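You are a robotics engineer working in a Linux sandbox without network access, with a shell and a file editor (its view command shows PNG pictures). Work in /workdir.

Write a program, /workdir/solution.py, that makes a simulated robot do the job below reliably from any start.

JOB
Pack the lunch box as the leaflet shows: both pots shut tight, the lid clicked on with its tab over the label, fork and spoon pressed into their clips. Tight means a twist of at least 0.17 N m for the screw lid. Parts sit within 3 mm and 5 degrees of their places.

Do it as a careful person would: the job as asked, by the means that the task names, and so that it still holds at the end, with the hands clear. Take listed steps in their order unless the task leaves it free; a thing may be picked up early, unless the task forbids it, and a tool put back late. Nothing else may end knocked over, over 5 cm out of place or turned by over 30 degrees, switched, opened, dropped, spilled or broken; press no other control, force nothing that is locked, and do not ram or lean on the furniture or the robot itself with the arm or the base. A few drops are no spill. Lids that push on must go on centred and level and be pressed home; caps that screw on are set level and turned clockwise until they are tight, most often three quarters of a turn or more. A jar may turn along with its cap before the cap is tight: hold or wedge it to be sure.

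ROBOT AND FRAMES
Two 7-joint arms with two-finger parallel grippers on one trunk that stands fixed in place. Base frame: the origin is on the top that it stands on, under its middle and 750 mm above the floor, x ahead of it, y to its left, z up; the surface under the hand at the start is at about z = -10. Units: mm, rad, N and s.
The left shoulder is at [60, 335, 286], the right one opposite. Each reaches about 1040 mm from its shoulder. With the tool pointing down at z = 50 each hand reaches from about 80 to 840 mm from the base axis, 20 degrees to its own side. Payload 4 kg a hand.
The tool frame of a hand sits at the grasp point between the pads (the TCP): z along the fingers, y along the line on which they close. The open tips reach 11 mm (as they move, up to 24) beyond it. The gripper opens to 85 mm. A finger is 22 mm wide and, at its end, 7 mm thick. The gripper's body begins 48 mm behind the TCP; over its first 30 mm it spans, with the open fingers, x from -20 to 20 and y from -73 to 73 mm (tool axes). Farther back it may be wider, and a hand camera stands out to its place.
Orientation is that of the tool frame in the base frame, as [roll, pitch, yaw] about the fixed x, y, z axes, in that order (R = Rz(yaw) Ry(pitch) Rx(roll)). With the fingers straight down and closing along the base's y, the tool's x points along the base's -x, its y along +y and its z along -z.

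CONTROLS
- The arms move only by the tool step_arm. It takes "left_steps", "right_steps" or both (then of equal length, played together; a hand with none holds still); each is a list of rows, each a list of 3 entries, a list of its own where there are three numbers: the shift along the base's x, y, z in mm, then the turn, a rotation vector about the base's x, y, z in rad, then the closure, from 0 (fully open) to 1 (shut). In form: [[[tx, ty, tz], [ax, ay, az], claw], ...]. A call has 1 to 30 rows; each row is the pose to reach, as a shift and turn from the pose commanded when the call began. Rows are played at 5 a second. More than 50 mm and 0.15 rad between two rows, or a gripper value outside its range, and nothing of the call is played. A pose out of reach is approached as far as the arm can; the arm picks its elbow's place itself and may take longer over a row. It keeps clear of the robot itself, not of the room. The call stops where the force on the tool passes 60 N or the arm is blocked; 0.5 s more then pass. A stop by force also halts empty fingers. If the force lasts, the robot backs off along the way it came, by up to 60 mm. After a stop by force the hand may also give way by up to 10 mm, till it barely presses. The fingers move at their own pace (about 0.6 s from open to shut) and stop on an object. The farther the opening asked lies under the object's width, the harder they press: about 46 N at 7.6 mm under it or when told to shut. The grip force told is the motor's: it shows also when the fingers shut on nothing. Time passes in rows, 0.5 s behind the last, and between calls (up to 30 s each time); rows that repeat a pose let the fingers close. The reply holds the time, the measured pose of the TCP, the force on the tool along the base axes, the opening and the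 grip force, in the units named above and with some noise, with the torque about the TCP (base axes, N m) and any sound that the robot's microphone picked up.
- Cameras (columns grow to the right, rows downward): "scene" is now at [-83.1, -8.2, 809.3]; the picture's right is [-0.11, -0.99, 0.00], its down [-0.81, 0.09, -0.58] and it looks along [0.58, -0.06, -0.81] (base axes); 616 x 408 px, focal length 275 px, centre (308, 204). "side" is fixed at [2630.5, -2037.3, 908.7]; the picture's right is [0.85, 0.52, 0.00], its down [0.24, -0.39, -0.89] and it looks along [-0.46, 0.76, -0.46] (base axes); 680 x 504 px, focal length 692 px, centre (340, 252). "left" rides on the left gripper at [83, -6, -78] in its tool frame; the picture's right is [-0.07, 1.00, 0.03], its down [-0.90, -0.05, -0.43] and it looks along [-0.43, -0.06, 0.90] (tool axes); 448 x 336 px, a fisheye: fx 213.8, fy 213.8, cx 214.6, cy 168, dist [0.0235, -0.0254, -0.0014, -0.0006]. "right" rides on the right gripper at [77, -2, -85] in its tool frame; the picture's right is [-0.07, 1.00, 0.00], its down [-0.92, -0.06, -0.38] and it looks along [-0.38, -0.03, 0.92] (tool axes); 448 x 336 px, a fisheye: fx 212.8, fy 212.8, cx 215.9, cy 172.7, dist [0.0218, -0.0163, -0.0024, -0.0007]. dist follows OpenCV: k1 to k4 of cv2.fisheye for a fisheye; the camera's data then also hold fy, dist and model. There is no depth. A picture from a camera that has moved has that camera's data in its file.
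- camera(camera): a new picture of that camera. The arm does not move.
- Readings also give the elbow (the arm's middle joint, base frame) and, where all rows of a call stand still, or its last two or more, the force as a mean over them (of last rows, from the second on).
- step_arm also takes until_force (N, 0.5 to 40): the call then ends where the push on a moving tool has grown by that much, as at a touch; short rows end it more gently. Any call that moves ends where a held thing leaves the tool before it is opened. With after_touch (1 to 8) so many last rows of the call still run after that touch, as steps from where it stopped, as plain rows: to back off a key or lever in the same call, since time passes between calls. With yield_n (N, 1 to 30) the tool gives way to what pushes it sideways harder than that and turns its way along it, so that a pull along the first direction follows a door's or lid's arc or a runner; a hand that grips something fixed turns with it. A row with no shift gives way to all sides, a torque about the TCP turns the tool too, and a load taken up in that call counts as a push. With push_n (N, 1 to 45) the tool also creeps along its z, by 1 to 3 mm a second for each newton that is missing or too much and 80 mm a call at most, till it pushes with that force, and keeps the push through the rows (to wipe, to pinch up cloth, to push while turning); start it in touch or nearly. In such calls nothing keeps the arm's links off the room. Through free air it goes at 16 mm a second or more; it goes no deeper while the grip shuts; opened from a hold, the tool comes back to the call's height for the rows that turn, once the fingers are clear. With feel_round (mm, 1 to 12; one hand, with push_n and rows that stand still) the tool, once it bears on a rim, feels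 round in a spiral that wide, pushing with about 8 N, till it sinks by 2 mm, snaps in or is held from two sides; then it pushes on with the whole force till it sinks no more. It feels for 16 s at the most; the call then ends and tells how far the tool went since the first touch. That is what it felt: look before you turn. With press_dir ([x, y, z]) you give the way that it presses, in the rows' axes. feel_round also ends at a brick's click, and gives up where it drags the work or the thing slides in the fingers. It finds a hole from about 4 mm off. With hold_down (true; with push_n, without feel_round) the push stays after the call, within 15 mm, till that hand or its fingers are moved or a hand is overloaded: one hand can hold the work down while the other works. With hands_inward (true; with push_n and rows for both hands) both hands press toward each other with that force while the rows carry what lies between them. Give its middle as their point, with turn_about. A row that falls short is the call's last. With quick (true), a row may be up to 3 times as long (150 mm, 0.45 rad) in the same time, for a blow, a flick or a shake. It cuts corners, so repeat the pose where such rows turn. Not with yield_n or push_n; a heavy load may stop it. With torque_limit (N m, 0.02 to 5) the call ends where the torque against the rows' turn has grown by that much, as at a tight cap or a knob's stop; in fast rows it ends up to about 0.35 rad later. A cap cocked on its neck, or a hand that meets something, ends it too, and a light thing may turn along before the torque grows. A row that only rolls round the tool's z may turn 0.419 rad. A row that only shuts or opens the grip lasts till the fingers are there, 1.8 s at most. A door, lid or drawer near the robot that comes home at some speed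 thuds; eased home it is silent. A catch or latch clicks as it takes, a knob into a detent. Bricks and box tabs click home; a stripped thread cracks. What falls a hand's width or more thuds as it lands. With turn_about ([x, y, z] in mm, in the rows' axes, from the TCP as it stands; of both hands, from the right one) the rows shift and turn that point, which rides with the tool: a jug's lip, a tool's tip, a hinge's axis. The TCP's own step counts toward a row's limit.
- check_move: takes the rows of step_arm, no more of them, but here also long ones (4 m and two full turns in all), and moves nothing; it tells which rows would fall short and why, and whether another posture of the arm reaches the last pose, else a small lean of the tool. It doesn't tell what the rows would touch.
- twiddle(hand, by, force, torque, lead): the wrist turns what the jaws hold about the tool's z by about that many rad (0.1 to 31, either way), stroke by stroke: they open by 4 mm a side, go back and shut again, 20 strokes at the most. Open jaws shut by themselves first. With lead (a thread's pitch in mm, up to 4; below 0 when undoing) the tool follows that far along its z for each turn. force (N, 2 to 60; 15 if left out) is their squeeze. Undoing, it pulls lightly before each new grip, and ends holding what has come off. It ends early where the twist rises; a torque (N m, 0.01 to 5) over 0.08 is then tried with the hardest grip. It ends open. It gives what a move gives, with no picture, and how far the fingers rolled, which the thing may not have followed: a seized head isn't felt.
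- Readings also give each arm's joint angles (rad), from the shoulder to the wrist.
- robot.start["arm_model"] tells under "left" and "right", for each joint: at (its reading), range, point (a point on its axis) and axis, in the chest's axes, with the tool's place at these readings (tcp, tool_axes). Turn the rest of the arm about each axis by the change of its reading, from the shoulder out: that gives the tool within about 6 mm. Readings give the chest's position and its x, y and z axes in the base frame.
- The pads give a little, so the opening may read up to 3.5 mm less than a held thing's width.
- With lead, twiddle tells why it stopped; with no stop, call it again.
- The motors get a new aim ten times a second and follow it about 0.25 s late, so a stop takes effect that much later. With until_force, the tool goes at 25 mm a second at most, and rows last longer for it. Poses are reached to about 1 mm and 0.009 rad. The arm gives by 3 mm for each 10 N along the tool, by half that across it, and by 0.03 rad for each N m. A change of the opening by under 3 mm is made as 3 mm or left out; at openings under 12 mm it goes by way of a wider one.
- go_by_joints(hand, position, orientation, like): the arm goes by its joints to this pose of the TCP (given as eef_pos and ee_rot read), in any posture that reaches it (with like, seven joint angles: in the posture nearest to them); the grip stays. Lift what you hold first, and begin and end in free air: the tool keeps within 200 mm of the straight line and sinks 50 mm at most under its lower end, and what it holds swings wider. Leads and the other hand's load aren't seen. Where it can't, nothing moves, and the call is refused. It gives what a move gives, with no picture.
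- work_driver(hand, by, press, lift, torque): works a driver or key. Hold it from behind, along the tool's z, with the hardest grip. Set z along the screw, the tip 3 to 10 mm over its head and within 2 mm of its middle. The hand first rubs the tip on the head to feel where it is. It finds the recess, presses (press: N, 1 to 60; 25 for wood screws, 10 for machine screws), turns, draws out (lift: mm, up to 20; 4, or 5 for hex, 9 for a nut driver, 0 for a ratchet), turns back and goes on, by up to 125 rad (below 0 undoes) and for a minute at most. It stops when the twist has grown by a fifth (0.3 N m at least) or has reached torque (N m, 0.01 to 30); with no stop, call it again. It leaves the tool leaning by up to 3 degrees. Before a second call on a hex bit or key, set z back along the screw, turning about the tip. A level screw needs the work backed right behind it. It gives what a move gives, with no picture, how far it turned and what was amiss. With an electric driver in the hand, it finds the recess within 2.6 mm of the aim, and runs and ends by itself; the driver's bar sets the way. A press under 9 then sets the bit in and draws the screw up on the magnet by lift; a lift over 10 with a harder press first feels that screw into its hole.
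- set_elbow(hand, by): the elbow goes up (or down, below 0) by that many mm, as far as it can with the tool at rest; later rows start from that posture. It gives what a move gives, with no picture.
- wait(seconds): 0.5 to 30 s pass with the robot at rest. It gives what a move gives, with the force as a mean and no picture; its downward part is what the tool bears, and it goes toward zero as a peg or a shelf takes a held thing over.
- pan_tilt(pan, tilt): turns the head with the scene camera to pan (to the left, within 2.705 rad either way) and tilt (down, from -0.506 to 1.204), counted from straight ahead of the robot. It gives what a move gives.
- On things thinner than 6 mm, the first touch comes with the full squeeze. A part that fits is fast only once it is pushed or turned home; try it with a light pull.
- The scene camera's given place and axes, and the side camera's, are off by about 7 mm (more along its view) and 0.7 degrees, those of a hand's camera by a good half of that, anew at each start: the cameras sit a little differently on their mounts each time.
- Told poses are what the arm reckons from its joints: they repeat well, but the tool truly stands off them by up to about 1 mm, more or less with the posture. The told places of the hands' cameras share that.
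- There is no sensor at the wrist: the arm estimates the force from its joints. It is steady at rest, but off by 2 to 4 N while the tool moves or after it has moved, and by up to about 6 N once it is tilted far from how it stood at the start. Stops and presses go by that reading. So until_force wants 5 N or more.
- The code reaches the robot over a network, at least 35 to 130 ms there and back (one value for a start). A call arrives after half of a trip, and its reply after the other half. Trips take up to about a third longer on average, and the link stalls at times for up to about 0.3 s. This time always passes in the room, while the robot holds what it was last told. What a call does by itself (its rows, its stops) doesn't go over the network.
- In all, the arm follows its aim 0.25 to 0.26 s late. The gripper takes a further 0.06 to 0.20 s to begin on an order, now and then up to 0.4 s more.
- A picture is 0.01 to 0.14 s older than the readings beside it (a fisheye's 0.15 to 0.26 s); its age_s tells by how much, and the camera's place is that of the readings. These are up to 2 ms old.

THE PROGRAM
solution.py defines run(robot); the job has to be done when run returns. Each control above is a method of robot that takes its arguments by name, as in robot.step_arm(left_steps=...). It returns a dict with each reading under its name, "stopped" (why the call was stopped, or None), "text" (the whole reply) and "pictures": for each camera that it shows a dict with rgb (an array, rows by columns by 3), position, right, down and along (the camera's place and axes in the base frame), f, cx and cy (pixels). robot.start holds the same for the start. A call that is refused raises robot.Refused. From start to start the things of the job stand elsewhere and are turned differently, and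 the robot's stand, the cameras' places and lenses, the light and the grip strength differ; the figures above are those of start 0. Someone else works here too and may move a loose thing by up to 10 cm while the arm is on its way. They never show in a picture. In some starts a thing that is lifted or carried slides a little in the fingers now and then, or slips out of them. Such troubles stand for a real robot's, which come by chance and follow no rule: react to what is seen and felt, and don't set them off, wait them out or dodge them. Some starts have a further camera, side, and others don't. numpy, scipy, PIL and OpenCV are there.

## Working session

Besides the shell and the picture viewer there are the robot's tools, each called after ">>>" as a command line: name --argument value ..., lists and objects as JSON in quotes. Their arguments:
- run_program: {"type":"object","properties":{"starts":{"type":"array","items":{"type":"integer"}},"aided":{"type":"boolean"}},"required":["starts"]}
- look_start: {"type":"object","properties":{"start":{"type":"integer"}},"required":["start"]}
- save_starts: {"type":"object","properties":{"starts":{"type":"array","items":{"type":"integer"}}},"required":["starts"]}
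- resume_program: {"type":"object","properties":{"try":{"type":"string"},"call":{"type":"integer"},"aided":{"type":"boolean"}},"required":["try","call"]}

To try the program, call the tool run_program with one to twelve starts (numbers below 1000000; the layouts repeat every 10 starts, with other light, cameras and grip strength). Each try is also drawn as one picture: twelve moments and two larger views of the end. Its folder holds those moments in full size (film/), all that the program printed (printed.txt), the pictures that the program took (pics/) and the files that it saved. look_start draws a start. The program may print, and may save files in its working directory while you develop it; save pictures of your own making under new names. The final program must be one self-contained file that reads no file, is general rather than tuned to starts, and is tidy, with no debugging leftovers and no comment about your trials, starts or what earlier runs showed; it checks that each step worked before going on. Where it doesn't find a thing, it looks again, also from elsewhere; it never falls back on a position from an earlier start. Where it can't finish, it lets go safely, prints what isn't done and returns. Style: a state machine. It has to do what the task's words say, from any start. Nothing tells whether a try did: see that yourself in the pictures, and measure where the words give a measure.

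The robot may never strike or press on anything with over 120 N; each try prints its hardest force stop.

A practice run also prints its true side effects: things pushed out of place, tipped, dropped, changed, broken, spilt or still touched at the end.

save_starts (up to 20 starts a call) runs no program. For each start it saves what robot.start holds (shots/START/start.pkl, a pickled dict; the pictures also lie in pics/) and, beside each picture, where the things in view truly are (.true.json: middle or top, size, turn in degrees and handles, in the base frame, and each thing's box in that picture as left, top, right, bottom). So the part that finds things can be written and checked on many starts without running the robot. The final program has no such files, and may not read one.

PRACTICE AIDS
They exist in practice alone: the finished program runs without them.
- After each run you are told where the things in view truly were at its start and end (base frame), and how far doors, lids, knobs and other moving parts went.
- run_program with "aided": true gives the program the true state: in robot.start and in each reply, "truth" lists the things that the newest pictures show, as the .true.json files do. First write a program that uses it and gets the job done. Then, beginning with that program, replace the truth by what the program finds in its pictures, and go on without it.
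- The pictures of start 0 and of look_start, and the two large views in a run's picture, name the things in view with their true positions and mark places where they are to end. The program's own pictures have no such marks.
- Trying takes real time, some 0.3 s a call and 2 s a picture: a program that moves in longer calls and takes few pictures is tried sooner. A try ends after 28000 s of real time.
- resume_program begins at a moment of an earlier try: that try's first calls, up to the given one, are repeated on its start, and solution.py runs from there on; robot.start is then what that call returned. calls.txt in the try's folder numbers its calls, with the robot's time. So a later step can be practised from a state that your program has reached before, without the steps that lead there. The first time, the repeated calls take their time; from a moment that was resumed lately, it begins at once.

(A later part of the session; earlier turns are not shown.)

```bash
cd /workdir && cat src/f_bench.py
```

```text
# ---------------------------------------------------------------------------
# What is known of the board and the things on it
# ---------------------------------------------------------------------------

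class Relief:
    """The heights of the obstacles about a place, each widened by several margins."""

    CELL, SIZE = 0.5, 640
    MARGINS = {0: 6.0, 1: 2.0, 3: 2.0, 6: 0.7, 10: 0.2}  # with the cost of each mm by which one is entered

    def __init__(self, middle, ground, bodies):
        self.middle = middle[:2]
        heights = np.full((self.SIZE, self.SIZE), ground + 1.5, np.float32)
        for corners in sorted(bodies, key=lambda corners: corners[:, 2].max()):
            cv2.fillConvexPoly(heights, cv2.convexHull(self.cells(corners)), corners[:, 2].max())
        self.layers = np.dstack([
            cv2.dilate(heights, cv2.getStructuringElement(cv2.MORPH_ELLIPSE, (int(2 * m / self.CELL) + 1,) * 2))
            for m in self.MARGINS])

    def cells(self, points):
        return np.int32(np.round((points[:, :2] - self.middle) / self.CELL + self.SIZE / 2))

    def overlaps(self, T, gaps):
        """For each margin, how much higher the hand would have to be at these openings."""
        points = apply(T, np.vstack([skin(round(gap)) for gap in gaps]))
        columns, rows = self.cells(points).clip(0, self.SIZE - 1).T
        return (self.layers[rows, columns] - points[:, 2:]).max(0).clip(0)

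    def crowding(self, T, gaps):
        return self.overlaps(T, gaps).clip(0, 30) @ list(self.MARGINS.values())


class Bench:
    SEEN = 0.42  # the least merit of a fit at which a thing counts as seen

    def __init__(self):
        self.parts = leaflet()
        self.lid = next(part for part in self.parts if part.kind == "box lid")
        self.box, self.scale = None, 1.0
        self.rear = None  # the leaflet leans back from behind this y of the box's first place
        self.first_place = None

    @property
    def ground(self):
        return self.box[2, 3]

    @property
    def cruise(self):
        """The height of the TCP at which an empty hand clears everything."""
        return self.ground + 112

    @property
    def skyline(self):
        """The height of the highest thing on the board."""
        return self.ground + (72 if self.lid.packed else RIM) * self.scale

    def beside(self, left, height):
        """A place over the box's long axis, so far to the robot's left."""
        return apply(self.box, (left * np.sign(self.box[1, 0]), 0, height))

    def bodies(self, kind, T):
        return [(colour, apply(T, corners * self.scale)) for colour, corners in SHAPES[kind]]

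    def solids(self, kind, T):
        return [corners for _, corners in self.bodies(kind, T)]

    def rider(self, part):
        """The part that sits on this one, if any."""
        return next((other for other in self.parts if other.packed and other.base is part), None)

    def goal(self, part):
        base = self.box if part.base is None else part.base.pose
        return base @ level(part.place * self.scale, part.yaw)

    def error(self, part):
        """The step from where the part is to the nearest of its goals that look alike."""
        goal, period = self.goal(part), part.how.period
        turn = wrap(yaw_of(goal) - yaw_of(part.pose), period) if period else 0
        return np.r_[(goal - part.pose)[:2, 3], 0, 0, 0, turn]

    def is_off(self, part):
        """Whether a packed part is worth correcting; less so once that has been tried."""
        if "lid" in part.kind or "divider" in part.kind or (self.lid.packed and part.base is not self.lid):
            return False
        error = self.error(part) + (self.error(part.base) if part.kind == "quiche" else 0)
        allowed = min((1.5 if part.how.drag else 2.2) + 0.35 * part.corrections + 0.4 * bool(self.rider(part)), 3)
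        return norm(error[:2]) > allowed or abs(np.degrees(error[5])) > 1.6 * allowed

    def in_sight(self, part):
        rider = self.rider(part)
        covered = part.base is not self.lid if self.lid.packed else rider and rider.fastening
        return part.packed and not covered

    def forget(self, part):
        while self.rider(part):
            self.forget(self.rider(part))
        part.pose, part.packed, part.fast = None, False, False

    def move_box(self, box):
        for part in self.parts:
            if part.packed:
                part.pose = box @ inverse(self.box) @ part.pose
        self.box = box

    def move_part(self, part, T):
        """A lid takes along what it sits on."""
        if part.packed and part is self.lid:
            self.move_box(T @ inverse(part.pose) @ self.box)
        elif part.packed and "lid" in part.kind:
            part.base.pose = level(np.r_[T[:2, 3], part.base.pose[2, 3]])
        part.pose = T

    def lies_on(self, kind, T, place):
        outline = cv2.convexHull(np.float32(np.vstack(self.solids(kind, T))[:, :2]))
        return cv2.pointPolygonTest(outline, (float(place[0]), float(place[1])), True) > -3

    def over_box(self, T):
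        return self.lies_on("box", self.box, T[:3, 3])

    def walls(self):
        """The walls of the box as (pose, corners); y is across each."""
        walls = []
        for k, (half, out) in enumerate(((BOX_X, BOX_Y), (BOX_Y, BOX_X)) * 2):
            T = self.box @ level((0, 0, 0), k * PI / 2) @ pose((0, out * self.scale, 0))
            walls.append((T, apply(T, block((-half, half), (-WALL, 0), (0, RIM)) * self.scale)))
        return walls

    def screens(self, view, T):
        """The walls and dividers that stand between the camera and a part."""
        dividers = [(part.pose, self.solids(part.kind, part.pose)[0])
                    for part in self.parts if part.packed and "divider" in part.kind]
        between = []
        for wall, corners in self.walls() + dividers:
            eye, part = apply(inverse(wall), [view.eye, T[:3, 3]])[:, 1]
            if eye * part < 0 and abs(part) > 8 and T[2, 3] < corners[:, 2].max() - 15:
                between.append(corners)
        return between

    def relief(self, T, without):
        """What a hand may meet near T, apart from one part and what that sits on."""
        bodies = [corners for _, corners in self.walls()]
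        bodies += [apply(self.first_place, block((-260, 260), (self.rear + z / 2, self.rear + 200), (z + 20,)))
                   for z in range(0, 260, 20)]
        for part in self.parts:
            if part.pose is not None and part is not without and part is not without.base:
                bodies += self.solids(part.kind, part.pose)
        return Relief(T[:3, 3], self.ground, bodies)

    def mark_leaflet(self):
        corners = np.vstack([c for part in self.parts for c in self.solids(part.kind, part.pose)])
        self.first_place, self.rear = self.box, apply(inverse(self.box), corners)[:, 1].max() + 12

    # Measuring

    def refine(self, kind, T, views, hidden=()):
        """The merit and the pose of a thing that lies near T."""
        turn = 0.08 if HANDLING[kind].period else 0
        lift, pitch = (3, 0.05) if kind in ("fork", "spoon") and not self.over_box(T) else (0, 0)
        fit = Fit(lambda x, view: self.bodies(kind, T @ pose(x[:3], x[3:])), np.zeros(6),
                  (5, 5, lift, 0, pitch, turn), views, (8, 4, 2, 2),
                  lambda view: list(hidden) + (self.screens(view, T) if kind != "box" else []))
        return fit.merit, T @ pose(fit.x[:3], fit.x[3:])

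    def guesses(self, kind, views, frame, spans, count):
        return search(self.bodies(kind, np.eye(4)), HANDLING[kind].period, views, frame, spans, count)

    def candidates(self, kind, views, frame, spans, count, hidden=()):
        """The (rank, pose) at which the thing may lie, within the spans along a level frame."""
        found = []
        for score, T in self.guesses(kind, views, frame, spans, count):
            steep = sorted(views, key=lambda view: -view.sight(T[:3, 3]))[:4]
            for turn in (0, PI / 2) if kind == "ice pack" else (0,):
                if score > 0.12:
                    merit, fitted = self.refine(kind, T @ level((0, 0, 0), turn), steep, hidden)
                    found += [(merit + score, fitted)] * int(merit > self.SEEN)
        return sorted(found, key=first_item, reverse=True)

    def find_near(self, kind, T, views, span, hidden=()):
        """The pose of a thing within the span about T, turned as little as may be; or None."""
        period = HANDLING[kind].period
        for _, found in self.candidates(kind, views, level(T[:3, 3], yaw_of(T)), (span, span), 2, hidden):
            turn = yaw_of(found) - yaw_of(T)
            return found @ level((0, 0, 0), (wrap(turn, period) if period else 0) - turn)
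        return None

    def track(self, kind, T, views, span, hidden=()):
        """The pose of a thing that should still lie at T, or else within the span; or None."""
        merit, found = self.refine(kind, T, views, hidden)
        return found if merit > 0.6 else self.find_near(kind, T, views, span, hidden)

    def track_box(self, views, hidden=()):
        kind, T = ("box lid", self.lid.pose) if self.lid.packed else ("box", self.box)
        found = self.track(kind, T, views, 120, hidden)
        if found is None:
            raise Trouble("the box is not where it was")
        self.move_box(found @ inverse(T) @ self.box)

    def track_part(self, part, views, hidden=()):
        """Measures a packed part anew; tells whether it is there."""
        rider = self.rider(part)
        hidden = list(hidden) + (self.solids(rider.kind, rider.pose) if rider else [])
        found = part.pose if part is self.lid else self.track(part.kind, part.pose, views, 15, hidden)
        if found is not None:
            self.move_part(part, found)
        return found is not None

    def in_hand(self, kind, held, first, now):
        """The pose of a part in the tool frame, from how it has slid between two views; None if it is gone."""
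        def fit(view):
            return Fit(lambda x, view: self.bodies(kind, view.tcp @ pose(x[:3], x[3:]) @ held),
                       np.zeros(6), (3, 1, 3, 0, 0.05, 0.01), [view], (12, 6, 3, 2, 2))

        before, after = fit(first), fit(now)
        if now.gap < first.gap - 2.2 or (now.squeeze < 0.8 and after.merit < 0.4 and after.tint < 0.5):
            return None
        across = np.r_[np.cross(unit(held[:3, 3] - apply(inverse(now.tcp), now.eye)), (0, 1, 0)), 0, 0, 0]
        slide = min(abs(across @ after.x), abs(across @ (after.x - before.x)))
        if after.merit < 0.65 or slide < (1.5 if before.merit > 0.65 else 4):
            return held
        return pose(after.x[:3], after.x[3:]) @ held

    def take_stock(self, views):
        """Gives each part that has no place the best candidate that is not something else."""
        kinds = sorted({part.kind for part in self.parts if part.pose is None})
        found = [(rank, kind, T) for kind in kinds for rank, T in self.candidates(
            kind, views, raised(self.box, 6 * (kind in ("fork", "spoon"))), (470, 260),
            3 if HANDLING[kind].period else 7)]
        for _, kind, T in sorted(found, key=first_item, reverse=True):
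            part = next((part for part in self.parts if part.kind == kind and part.pose is None), None)
            taken = self.over_box(T) or any(self.lies_on(other.kind, other.pose, T[:3, 3])
                                            for other in self.parts if other.pose is not None)
            if part and not taken:
                part.pose = T
```

```bash
cd /workdir && cat src/g_packer.py src/z_run.py
```

```text
# ---------------------------------------------------------------------------
# The state machine. Each state is the method of its name and gives the next state.
# ---------------------------------------------------------------------------

class State(Enum):
    FIND_BOX = auto()
    CALIBRATE = auto()
    FIND_LABEL = auto()
    TAKE_STOCK = auto()
    CHOOSE = auto()
    LOCATE = auto()
    GRASP = auto()
    CARRY = auto()
    SEAT = auto()
    RELEASE = auto()
    CHECK = auto()
    NUDGE = auto()
    SNAP = auto()
    SCREW = auto()
    TIGHTEN = auto()
    RECOVER = auto()
    FINISH = auto()
    END = auto()


class Packer:
    MOST_TROUBLES = 25
    MOST_LOOKS = 5
    MOST_TRIES = 14  # of grasps, nudges and strokes on one part
    TWIST = 0.2  # N m that the screw lid has to withstand

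    def __init__(self, robot):
        self.link, self.bench = Link(robot), Bench()
        self.hands = [Hand(self.link, side) for side in ("left", "right")]
        self.hand, self.part = self.hands[0], None  # those at work
        self.held = None  # the pose of the part in the tool frame
        self.taken_at = self.target = None  # the poses of the TCP for grasping it and for setting it down
        self.grip_view = None  # the last view of it in the fingers
        self.troubles = self.looks = self.misses = 0
        self.ready = self.doubt = False

    def run(self):
        state = State.FIND_BOX
        while state is not State.END:
            try:
                state = getattr(self, state.name.lower())()
            except Trouble as trouble:
                print(f"{state.name}: {trouble}")
                self.troubles += 1
                state = State.RECOVER if self.troubles < self.MOST_TROUBLES else State.FINISH

    # Helpers

    def use(self, hand):
        for other in self.hands:
            if other is not hand:
                other.park()
        self.hand = hand
        return hand

    def use_nearest(self, place):
        """The hand at work, unless the other one reaches the place clearly better."""
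        def cost(hand):
            return hand.effort(hand_pose(place, hand.bearing(place))) - 1.5 * (hand is self.hand)
        return self.use(min(self.hands, key=cost))

    def look_from(self, T):
        self.hand.travel(T, self.bench.cruise, Hand.OPEN)
        return self.hand.look()

    def openings(self):
        """The openings at which the fingers come down round the part, hold it and let it go."""
        how = self.part.how
        return np.array([how.width + 14, how.held, how.loose]) * self.bench.scale

    def best_target(self, hand, hold, relief):
        """The cost and the pose of the TCP for setting the part down; hold is the TCP in its frame."""
        goal, period = self.bench.goal(self.part), self.part.how.period
        first = 0 if period else yaw_of(self.bench.box) - yaw_of(goal @ hold)
        poses = [goal @ level((0, 0, 0), first + turn) @ hold for turn in np.arange(0, 6.2, period or PI / 12)]
        return min(((hand.effort(T) + relief.crowding(T, self.openings()[1:]), T) for T in poses), key=first_item)

    def plan_grasp(self):
        """The hand, and its pose in the part's frame, with most room at both ends of the way."""
        part, bench, how = self.part, self.bench, self.part.how
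        here, there = bench.relief(part.pose, part), bench.relief(bench.goal(part), part)
        wide, held, loose = self.openings()
        first = 0 if how.period else yaw_of(bench.box) - yaw_of(part.pose)
        apart = PI / 2 if part.kind == "ice pack" else PI if how.period else PI / 12
        options = []
        for hand, x, turn in product(self.hands, how.offsets, np.arange(0, 6.2, apart)):
            hold = hand_pose((x * bench.scale, 0, how.tips * bench.scale + tip_reach(held)), first + turn)
            T = part.pose @ hold
            cost = hand.effort(T) + here.crowding(T, (held, loose)) + here.crowding(T, (wide,)) / 2 + abs(x) / 2
            options.append((cost + self.best_target(hand, hold, there)[0] - (hand is self.hand), hand, hold))
        return min(options, key=first_item)[1:]

    def touch_top(self):
        """Sets the finger tips on the middle of a packed part; gives the TCP's pose for that."""
        part, bench = self.part, self.bench
        relief, spread = bench.relief(part.pose, part), part.how.spread
        top = np.array([0, 0, part.how.top * bench.scale + tip_reach(spread)])
        hand = self.use(min(self.hands, key=lambda hand: abs(hand.spare_reach(hand_pose(part.pose[:3, 3], 0)) - 250)))
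        if part.fastening == "screw" and not part.fast:
            start = hand.above(part.pose[:3, 3] + top, 2.2)
        else:
            way = unit(bench.error(part)[:3]) * (part.how.inside > 0)
            start = min((hand_pose(part.pose[:3, 3] + top, yaw_of(bench.box) + k * PI / 8) for k in range(16)),
                        key=lambda T: hand.effort(T) + relief.crowding(T, (spread, part.how.inside or spread))
                        + 12 * abs(way @ T[:3, 0]))
        hand.travel(at_height(start, bench.cruise) @ pose((-40, 0, 0)), bench.cruise, spread)
        views = [hand.look()]
        bench.track_box(views)
        if not bench.track_part(part, views):
            raise Trouble(f"the {part.kind} is not where it was put")
        start[:2, 3] = part.pose[:2, 3]
        hand.go(at_height(start, bench.cruise), raised(start, 14), pace=20)
        hand.settle(raised(start, 14))
        hand.touch(raised(start, -14))
        return start

    def excess(self):
        """How much too high the part under the finger tips stands."""
        part, bench = self.part, self.bench
        return self.hand.tcp[2, 3] - tip_reach(self.hand.gap) - part.how.top * bench.scale - bench.goal(part)[2, 3]

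    # Getting to know the place

    def find_box(self):
        bench, area = self.bench, (level((480, 0, 3)), (380, 600))
        for hand in self.hands:
            hand.straighten()
        for pan in np.roll([0.0, 0.45, -0.45], self.troubles):
            self.link.call("pan_tilt", pan=float(pan), tilt=0.92)
            views = [View(self.link.call("camera", camera="scene")["pictures"]["scene"])]
            lid = bench.guesses("box lid", views, *area, 1)[0][1]
            for score, T in bench.guesses("box", views, *area, 4):
                if score > 0.45 and not bench.lies_on("box", T, lid[:3, 3]):
                    bench.box = T
                    return State.CALIBRATE
        raise Trouble("the box is not in sight")

    def calibrate(self):
        """Feels the height of the box's floor. Then fits the box, the scale of the set and each
        camera's seat on its hand to views all round."""
        bench, views, heights = self.bench, {}, []
        for hand in self.hands:
            self.use(hand)
            turns = hand.sign * np.array([-2.3, -0.8, 0.8, 2.3])
            far = [self.look_from(hand.above(bench.beside(hand.sign * 110, 230), turn)) for turn in turns[1::-1]]
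            bench.box = bench.guesses("box", far, bench.box, (120, 120), 1)[0][1]
            views[hand] = far + [self.look_from(hand.above(bench.beside(0, 120), turn)) for turn in turns]
            hand.go(hand.above(bench.beside(0, 120)), gap=0)
            hand.go(raised(hand.tcp, -65), pace=20)
            heights.append(hand.touch(raised(hand.tcp, -55)))
            hand.ease_off(12)
        floor = at_height(bench.box, np.mean(heights))
        bench.scale = np.mean([hand.calibrate(floor, views[hand])[1] for hand in self.hands])
        for hand in self.hands:
            bench.box = raised(hand.calibrate(floor, views[hand], bench.scale)[0], -FLOOR * bench.scale)
            hand.balance_white(views[hand])
        return State.FIND_LABEL

    def find_label(self):
        bench = self.bench
        sides = [bench.box, bench.box @ level((0, 0, 0), PI)]
        for box in sorted(sides, key=lambda box: box[:3, 1] @ box[:3, 3]):
            T = box @ hand_pose((0, -100, 140), -PI / 2)
            view = self.look_from(self.use_nearest(T[:3, 3]).within_reach(T))
            wall = np.array([[(x, -BOX_Y, z) for z in (18, 22, 25)] for x in (-70, -15, 0, 15, 70)])
            saturation = sample(view.hsv[1], view.project(apply(box, wall * bench.scale))).mean(1)
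            if saturation[1:4].mean() < 0.7 * saturation[::4].mean():
                bench.box, self.ready = box, True
                return State.TAKE_STOCK
        raise Trouble("the box's label is not in sight")

    def take_stock(self):
        """Finds the parts that have no known place; after a look in vain, all loose ones anew."""
        bench, views = self.bench, []
        for part in bench.parts:
            if self.looks and not part.packed:
                part.pose = None
        for hand in sorted(self.hands, key=lambda hand: hand is not self.hand):
            place = bench.beside(hand.sign * (190, 250, 110)[self.looks % 3], (225, 260)[self.looks % 2])
            self.use(hand)
            turns = np.array([2.3, 0.8, -0.8, -2.3]) * (1 if hand.winding(hand.tcp) > 0 else -1)
            views += [self.look_from(hand.above(place, turn)) for turn in turns]
        bench.track_box(views)
        bench.take_stock(views)
        missing = [part.kind for part in bench.parts if part.pose is None]
        self.looks = self.looks + 1 if missing else 0
        if missing:
            print("Not in sight:", ", ".join(missing))
            return State.TAKE_STOCK if self.looks < self.MOST_LOOKS else State.FINISH
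        if bench.rear is None:
            bench.mark_leaflet()
        return State.CHOOSE

    def choose(self):
        """Goes on with the first step of the leaflet that is not as it should be."""
        bench = self.bench
        if any(part.pose is None for part in bench.parts):
            return State.TAKE_STOCK
        for part in bench.parts:
            if not part.packed:
                state = State.LOCATE
            elif bench.is_off(part):
                part.corrections += 1
                part = bench.rider(part) or part
                state = State.NUDGE if part.how.drag else State.LOCATE
            elif part.fastening and not part.fast:
                state = State.SCREW if part.fastening == "screw" else State.SNAP
            else:
                continue
            self.part, self.misses = part, 0
            part.tries += 1
            return state if part.tries <= self.MOST_TRIES else State.FINISH
        return State.FINISH

    # Moving a part

    def locate(self):
        part, bench = self.part, self.bench
        for _ in range(3):
            hand, hold = self.plan_grasp()
            self.use(hand)
            over = at_height(level((part.pose @ hold)[:3, 3], yaw_of(part.pose @ hold)), bench.cruise) @ pose(turn=(PI, 0, 0))
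            aside = min((over @ pose((0, y, 0)) for y in (45, -45)), key=lambda T: norm((T - bench.box)[:2, 3]))
            views = [self.look_from(hand.within_reach(aside)), self.look_from(over)]
            before, found = part.pose, bench.find_near(part.kind, part.pose, views, 30)
            if found is None:
                bench.forget(part)
                bench.take_stock(views[1:])
                return State.CHOOSE
            bench.move_part(part, found)
            if norm(difference(before, found) * LEVERS) < 8:
                self.taken_at = found @ hold
                return State.GRASP
        raise Trouble(f"the {part.kind} does not lie still")

    def grasp(self):
        part, bench, hand = self.part, self.bench, self.hand
        (wide, held, loose), relief = self.openings(), bench.relief(part.pose, part)
        wide = loose if relief.overlaps(self.taken_at, (wide,))[1] else wide
        hold = inverse(part.pose) @ raised(self.taken_at, min(relief.overlaps(self.taken_at, (held,))[0], 3))
        top = max(corners[:, 2].max() for corners in bench.solids(part.kind, part.pose))
        ready = at_height(part.pose @ hold, max(top + 12, bench.ground + 42) + tip_reach(wide))
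        hand.go(ready, gap=wide, pace=15)
        hand.settle(ready)
        if hand.lower(part.pose @ hold, 4, 6):
            raise Trouble(f"the fingers met something on their way down to the {part.kind}")
        merit, found = bench.refine(part.kind, part.pose, [hand.look()])
        self.doubt = norm((found - part.pose)[:2, 3]) > 4 if merit > Bench.SEEN else not self.doubt
        if self.doubt:
            hand.go(ready, pace=15)
            return State.CHOOSE
        hand.settle(part.pose @ hold)
        hand.grip(*np.multiply(part.how.shut, bench.scale))
        self.taken_at, self.held = hand.tcp, inverse(hand.tcp) @ part.pose
        self.held = centred(self.held, part.how.period)
        part.packed = part.fast = False
        if not held / 2 < hand.gap < held + 5:
            raise Trouble(f"the fingers do not close on the {part.kind} as they should")
        self.grip_view = hand.look()
        return State.CARRY

    def carry(self):
        """Brings the part over its place, seeing on the way how it and its base now stand."""
        part, bench, hand = self.part, self.bench, self.hand
        relief = bench.relief(bench.goal(part), part)
        height = bench.skyline + 10 + hand.tcp[2, 3] - (hand.tcp @ self.held)[2, 3]
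        over = at_height(self.best_target(hand, inverse(self.held), relief)[1], height)
        if part is bench.lid:
            lookout = pose(bench.box[:3, :3] @ (0, -120, 70)) @ over
        else:
            lookout = raised(over, 10) @ pose((-40 * (part.base is not None), 0, 0))
        hand.go(at_height(hand.tcp, height), pace=14)
        hand.go(hand.within_reach(lookout), pace=30)
        view = hand.look()
        self.held, self.grip_view = bench.in_hand(part.kind, self.held, self.grip_view, view), view
        if self.held is None:
            bench.forget(part)
            raise Trouble(f"the {part.kind} has slipped from the fingers")
        hidden = bench.solids(part.kind, view.tcp @ self.held)
        bench.track_box([view], hidden)
        if part.base not in (None, bench.lid) and not bench.track_part(part.base, [view], hidden):
            raise Trouble(f"the {part.base.kind} is not where it was put")
        self.target = self.best_target(hand, inverse(self.held), bench.relief(bench.goal(part), part))[1]
        hand.go(at_height(self.target, height), pace=25)
        return State.SEAT

    def seat(self):
        part, bench, hand, target = self.part, self.bench, self.hand, self.target
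        hand.settle(at_height(target, hand.tcp[2, 3] - 4))
        if part.how.push:
            part.snaps = self.link.snaps
            self.insert(target)
        else:
            fall = bench.relief(target, part).overlaps(target, self.openings()[1:])[0]
            target = raised(target, 1.04 * fall + 0.8)
            if not hand.lower(raised(target, 5), 4, 6):
                hand.settle(raised(target, 5))
                hand.lower(target, 1.5, 6)
        excess = hand.tcp[2, 3] - target[2, 3]
        if excess < part.proud + 2.5:
            return State.RELEASE
        hand.ease_off(8)
        self.misses += 1
        if self.misses > 1:
            raise Trouble(f"the {part.kind} stops {excess:.0f} mm over its place")
        return State.CARRY

    def insert(self, target):
        """Lowers the part into its seat. Where it comes down on an edge instead, it is tried a little
        to the side: away from the end that bears if that is the rim of the box, else to and fro."""
        part, hand = self.part, self.hand
        height = target[2, 3] + part.how.entry * self.bench.scale + 3
        for attempt in range(1, 5):
            hand.go(at_height(target, min(height, hand.tcp[2, 3])), pace=8)
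            hand.settle(at_height(target, hand.tcp[2, 3]))
            unloaded = hand.read("wrist_torque")
            hand.lower(raised(target, -5), 2, 5.5)
            height = hand.tcp[2, 3] + 4
            if hand.tcp[2, 3] < target[2, 3] + part.proud + 2.5:
                hand.press(part.how.push, target[2, 3] - 3)
                return
            hand.press(5, height - 6)
            lever = np.cross(UP, hand.read("wrist_torque") - unloaded) @ target[:3, 0]
            hand.ease_off(4)
            on_rim = "divider" in part.kind and height - target[2, 3] > part.how.entry * self.bench.scale - 2
            target = target @ pose((-np.sign(lever), 0, 0) if on_rim else (0, attempt * (-1) ** attempt, 0))

    def release(self):
        part, hand = self.part, self.hand
        part.pose, part.packed = hand.tcp @ self.held, True
        height = part.pose[2, 3] if part.fastening else self.bench.goal(part)[2, 3]
        part.pose = level(np.r_[part.pose[:2, 3], height], yaw_of(part.pose))
        hand.ease_off()
        self.let_go()
        return State.CHECK

    def let_go(self):
        hand = self.hand
        hand.set_gap(self.openings()[2])
        self.held = None
        hand.go(raised(hand.tcp, 25), pace=6)
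        hand.go(at_height(hand.tcp, max(hand.tcp[2, 3], self.bench.cruise)), pace=15)

    def check(self):
        """Measures all that is packed against the box."""
        bench = self.bench
        place = bench.beside(0, 118)
        hand = self.use_nearest(place)
        turn = wrap(yaw_of(bench.box) - hand.bearing(place) - PI / 2, PI).clip(-0.9, 0.9)
        turns = sorted((turn + PI / 2, turn - PI / 2), key=lambda turn: abs(turn - hand.winding(hand.tcp)))
        views = [self.look_from(hand.above(place, turn)) for turn in turns]
        bench.track_box(views)
        for part in bench.parts:
            if not bench.in_sight(part) or ("divider" in part.kind and part is not self.part):
                continue
            if not bench.track_part(part, views) and not bench.rider(part):
                print(f"The {part.kind} is not at its place.")
                bench.forget(part)
        return State.CHOOSE

    # Work with the finger tips

    def nudge(self):
        """Drags the part to its place, by its top or with the fingers spread inside it."""
        start = self.touch_top()
        hand, part = self.hand, self.part
        if part.how.inside:
            hand.ease_off(2)
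            hand.set_gap(part.how.inside * self.bench.scale)
        else:
            hand.press(7, start[2, 3] - 8)
        step = self.bench.error(part.base if part.fastening else part)
        hand.line(step, max(norm(step[:3]), 20 * abs(step[5])) + 1)
        if part.how.inside:
            hand.set_gap(0)
        hand.ease_off(12)
        return State.CHECK

    def snap(self):
        part, bench = self.part, self.bench
        start = self.touch_top()
        self.hand.press(54 if self.link.snaps == part.snaps else 30, start[2, 3] - 14)
        excess = self.excess()
        self.hand.ease_off(12)
        if self.link.snaps == part.snaps or excess > 2.4:
            raise Trouble(f"the {part.kind} has not snapped in and stands {excess:.1f} mm high")
        part.fast, part.pose = True, at_height(part.pose, bench.goal(part)[2, 3])
        return State.CHECK

    def screw(self):
        """Runs the lid down its thread, stroke by stroke, and keeps the pot in its place."""
        part, bench, turn = self.part, self.bench, 4.2
        for _ in range(7):
            start = self.touch_top()
            hand = self.hand
            hand.press(13, start[2, 3] - 14)
            before, feed = self.excess(), PITCH * turn / (2 * PI)
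            hand.line(bench.error(part.base) - (0, 0, feed, 0, 0, turn), 30, push_n=13)
            after = self.excess()
            hand.ease_off(12)
            part.pose = at_height(part.pose, bench.goal(part)[2, 3] + max(after, 0))
            if before - after < 0.5 * feed and after < 1.8:
                return State.TIGHTEN
        raise Trouble(f"the screw lid still stands {after:.1f} mm high")

    def tighten(self):
        """A hard push holds the pot on the floor of the box while the lid is turned. Then the lid
        has to withstand the twist, twice."""
        part, turn = self.part, np.array([0, 0, 0, 0, 0, -1.0])
        start = self.touch_top()
        hand, proofs = self.hand, 0
        for stroke in range(5):
            hand.press(51, start[2, 3] - 8)
            if stroke == 0:
                hand.line(1.2 * turn, 12)
            else:
                proofs += "torque" in hand.line(0.4 * turn, 10, torque_limit=self.TWIST)
            hand.ease_off(4)
            if proofs == 2:
                part.fast, part.pose = True, at_height(part.pose, self.bench.goal(part)[2, 3])
                return State.CHECK
            hand.lower(raised(hand.tcp, -15), 2, 6)
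        raise Trouble("the screw lid does not take the twist")

    # Trouble and the end

    def put_back(self):
        hand, bench = self.hand, self.bench
        if hand.strain.any():
            hand.ease_off(4)
        if self.held is not None:
            hand.travel(raised(self.taken_at, 12), bench.cruise + 20, pace=20)
            hand.settle(raised(self.taken_at, 12))
            hand.lower(raised(self.taken_at, 0.5), 2, 6)
            self.let_go()

    def recover(self):
        if not self.ready:
            return State.FIND_BOX
        self.put_back()
        for part in self.bench.parts:
            if not part.packed:
                part.pose = None
        return State.TAKE_STOCK

    def finish(self):
        for step in (self.put_back, self.hand.park, *(hand.park for hand in self.hands)):
            try:
                step()
            except Trouble as trouble:
                print(trouble)
        left = [part.kind for part in self.bench.parts
                if not part.packed or (part.fastening and not part.fast) or self.bench.is_off(part)]
        print("Not done: " + ", ".join(left) if left else "The lunch box is packed.")
        return State.END


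def run(robot):
    Packer(robot).run()
```

```bash
cd /workdir && cat exp/log.py; cat tmp/ed.py; cat tmp/rl.py; cat build.sh; cat exp/soft.py
```

```text
import pickle, zlib, time as _time, traceback
np.set_printoptions(precision=2,suppress=True,linewidth=200)
NAME={'mini quiche':'quiche','lunch box lid':'box lid','lunch fork':'fork','lunch spoon':'spoon'}
LOG=[];CALLS=[];TRACE=[];P=[None];LAST=[None]
def note(*a): TRACE.append('%4d %6.1f '%(len(CALLS),P[0].link.readings['time'])+' '.join(str(x) for x in a))
_print=print
def print(*a): _print('[%d]'%len(CALLS),*a);note('>>>',*a)
_call=Link.call
def call(self,control,**a):
    r=_call(self,control,**a);R=self.readings;pk=P[0];s=pk.hand.side
    if control=='step_arm': s='left' if 'left_steps' in a else 'right'
    if control=='camera' and a['camera']!='scene': s=a['camera']
    h=[h for h in pk.hands if h.side==s][0]
    extra=[l for l in r.get('text','').split('\n') if not l.startswith(('left','right','time','chest','head','stopped'))] if control!='camera' else []
    CALLS.append(dict(control=control,side=s,t=R['time'],tcp=h.tcp,F=h.read('ft_force'),T=h.read('wrist_torque'),gap=h.gap,ff=h.read('finger_force'),q=h.read('joint angles'),stopped=r.get('stopped'),extra=extra,opts={k:v for k,v in a.items() if 'steps' not in k},last=a.get(s+'_steps',[None])[-1],n=len(a.get(s+'_steps',[]))))
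    if (r.get('stopped') and 'until' not in str(a.keys())) or any('heard' in e for e in extra): note('   !',(r.get('stopped') or '')[:110],' '.join(extra)[:120])
    if control=='camera' and a['camera']!='scene':
        pic=dict(r['pictures'][s]);pic['rgb']=None;b=pk.bench
        LAST[0]=r.get('truth')
        LOG.append(dict(n=len(CALLS),side=s,pic=pic,truth=r.get('truth'),gap=h.gap,ff=h.squeeze,tcp=h.tcp,M=h.mount_error,bal=h.balance,box=b.box,scale=b.scale,held=pk.held,state=pk.state,part=b.parts.index(pk.part) if pk.part else None,parts=[(p.pose,p.packed,p.fast) for p in b.parts]))
    return r
Link.call=call
def truepose(t,sc):
    k=NAME.get(t['name'],t['name'])
    T=level(t['centre'],np.radians(t['yaw']))
    V=np.vstack([c for _,c in SHAPES[k]]);mid=(V.min(0)+V.max(0))/2
    if k=='box lid': mid[1]=-4.3
    return T@pose(-mid*sc)
def versus(kind,T,frame):
    c=[t for t in LAST[0] or [] if NAME.get(t['name'],t['name'])==kind]
    if not c or T is None: return ''
    t=min(c,key=lambda t:norm(T[:3,3]-t['centre']));Q=truepose(t,P[0].bench.scale);per=HANDLING[kind].period
    return 'true-est %s yaw %.1f tilt %s'%((frame[:3,:3].T@(Q-T)[:3,3]).round(1),np.degrees(wrap(yaw_of(Q)-yaw_of(T),per)) if per else 0,t.get('tilt'))
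_fit=Fit.__init__;FITS=[]
def fit(self,*a,**k): _fit(self,*a,**k);FITS.append((self.merit,self.x))
Fit.__init__=fit
_ih=Bench.in_hand
def in_hand(self,kind,held,first,now,*a):
    n=len(FITS);r=_ih(self,kind,held,first,now,*a);note('   in hand'+' SLID'*(r is not held),*['%.2f %s'%(m,(x*(1,1,1,57,57,57)).round(1)) for m,x in FITS[n:]],versus(kind,now.tcp@held,now.tcp),'gap',P[0].hand.gap);return r
Bench.in_hand=in_hand
_ex=Packer.excess
def excess(self): r=_ex(self);note('   excess %.2f push %.1f'%(r,self.hand.push),self.hand.read('wrist_torque'));return r
Packer.excess=excess
def wrapstate(name):
    f=getattr(Packer,name)
    def g(self):
        self.state=name;n=len(FITS);r=f(self);b=self.bench;p=self.part;h=self.hand
        m='m '+' '.join('%d'%(100*m) for m,_ in FITS[n:n+13]) if len(FITS)>n else ''
        if name=='choose': note('==',r.name,p and p.kind)
        elif name=='calibrate': note(name,m,b.box[:3,3],b.scale,[(difference(np.eye(4),h.mount_error)*LEVERS,h.balance) for h in self.hands])
        elif name=='check': note(name,h.side,m,' '.join('%s%s'%(q.kind[:3],(b.box[:3,:3].T@b.error(q)[:3])[:2].round(1)) +('%.1f'%np.degrees(b.error(q)[5]) if q.how.period else '') for q in b.parts if q.packed and (q is p or q is p.base or norm(b.error(q)[:2])>1.2)),versus(p.kind,p.pose,b.box))
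        elif name in('locate','grasp'): note(name,h.side,m,versus(p.kind,p.pose,h.tcp),'gap',h.gap,h.read('finger_force'),'w %.1f'%h.winding(h.tcp))
        elif name=='seat': note(name,'->',r.name,'d',difference(self.target,h.tcp)[:3],'push %.1f'%h.push,'w %.1f'%h.winding(h.tcp),'yaw %.0f'%np.degrees(wrap(yaw_of(h.tcp)-yaw_of(b.box))))
        elif name=='take_stock': note(name,[(q.kind,versus(q.kind,q.pose,b.box)) for q in b.parts if q is p])
        elif name!='release': note(name,h.side,m)
        return r
    setattr(Packer,name,g)
for st in State:
    if st is not State.END: wrapstate(st.name.lower())
_lower=Hand.lower
def lower(self,goal,*a):
    r=_lower(self,goal,*a)
    if P[0].state=='seat' and r and P[0].part.how.push: note('   met at %.1f'%(self.tcp[2,3]-P[0].target[2,3]),(inverse(P[0].target)@goal)[:2,3].round(1))
    return r
Hand.lower=lower
_touch=Hand.touch
def touch(self,g):
    r=_touch(self,g)
    if P[0].state in('calibrate','find_label'): note('   touch',self.side,'%.2f'%r)
    return r
Hand.touch=touch
Packer.MOST_TROUBLES=6;Packer.MOST_TRIES=7;Packer.MOST_LOOKS=2
def run(robot):
    P[0]=pk=Packer(robot);pk.state=''
    try: pk.run()
    except Exception: note(traceback.format_exc());print(traceback.format_exc().splitlines()[-1])
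    finally:
        pickle.dump(dict(log=LOG,calls=CALLS,start=robot.start.get('truth')),open('log.pkl','wb'));open('trace.txt','w').write('\n'.join(TRACE)+'\n')

def sub(f,a,b):
    f='/workdir/'+f;s=open(f).read();assert s.count(a)==1,(f,s.count(a),a);open(f,'w').write(s.replace(a,b))
def between(f,a,b,new):
    f='/workdir/'+f;s=open(f).read();i=s.index(a);j=s.index(b,i) if b else len(s);open(f,'w').write(s[:i]+new+s[j:])
A,B,C,E,F,G='src/a_geom.py','src/b_view.py','src/c_kinds.py','src/e_hand.py','src/f_bench.py','src/g_packer.py'
import sys;sys.path.insert(0,'/workdir/tmp')
exec(open('/workdir/tmp/dev.py').read())
from PIL import Image
import os
class Run:
    def __init__(s,name):
        s.name=name;d=loadrun(name);s.log=d['log'];s.calls=d['calls'];s.start=d['start']
        s.files=sorted(glob.glob(f'/workdir/runs/{name}/pics/*.png'),key=lambda f:int(os.path.basename(f).split('_')[0]))
        s.hand=[f for f in s.files if ('left' in f or 'right' in f) and not os.path.basename(f).startswith('000')]
    def view(s,i,M=None):
        l=s.log[i];pic=dict(l['pic']);pic['rgb']=np.array(Image.open(s.hand[i]).convert('RGB'))
        return hview(dict(l,pic=pic),l['M'] if M is None else M,l['bal'])
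    def true(s,i,kind,near=None):
        l=s.log[i];c=[t for t in l['truth'] or [] if NAME.get(t['name'],t['name'])==kind or (kind=='box' and t['name']=='lunch box')]
        if not c: return None
        return c[0] if near is None else min(c,key=lambda t:norm(np.array(t['centre'])[:2]-near[:2]))
    def bench(s,i):
        l=s.log[i];b=Bench();b.box=l['box'];b.scale=l['scale']
        for p,(T,pk,f) in zip(b.parts,l['parts']): p.pose,p.packed,p.fast=T,pk,f
        return b
#!/bin/bash
# build.sh [experiment files]
cd /workdir; cat src/[a-z]_*.py "$@" > solution.py && python3 -m py_compile solution.py; python3 -m pyflakes solution.py 2>/dev/null | grep -v "redefinition\|imported but" | head; date

def choose(self):
    b=self.bench
    plan=[(7,(48,45,42),6),(8,(47,44,41,38),10),(9,(44,43,42),18),(10,(43,41.5,40),15),(4,(42,40,38),25),(3,(43,41,39),25),(12,(48,47,46),18),(11,(50,49,47.5),16)]
    for k,asks,tips in plan:
        self.part=p=b.parts[k];p.how=p.how._replace(tips=tips)
        if self.locate() is not State.GRASP: continue
        h=self.hand;wide=self.openings()[0];T=self.taken_at
        h.go(raised(T,30),gap=wide,pace=15);h.settle(raised(T,30));h.go(T,pace=6);h.settle(T);self.state='soft'
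        for a in asks:
            t0=self.link.readings['time'];h.grip(a*b.scale);s='%s ask %.1f t%.1f: %.1f/%.1f'%(p.kind,a,self.link.readings['time']-t0,h.gap/b.scale,h.read('finger_force'))
            self.link.call('wait',seconds=1);s+=' %.1f/%.1f'%(h.gap/b.scale,h.read('finger_force'))
            h.go(raised(T,6),pace=4);s+=' up %.1f/%.1f'%(h.gap/b.scale,h.read('finger_force'));h.look()
            s+=' '+versus(p.kind,h.tcp@inverse(T)@p.pose,h.tcp)
            h.go(T,pace=4);h.set_gap(wide-6);note('@',s)
        self.let_go()
    return State.FINISH
Packer.choose=choose
```

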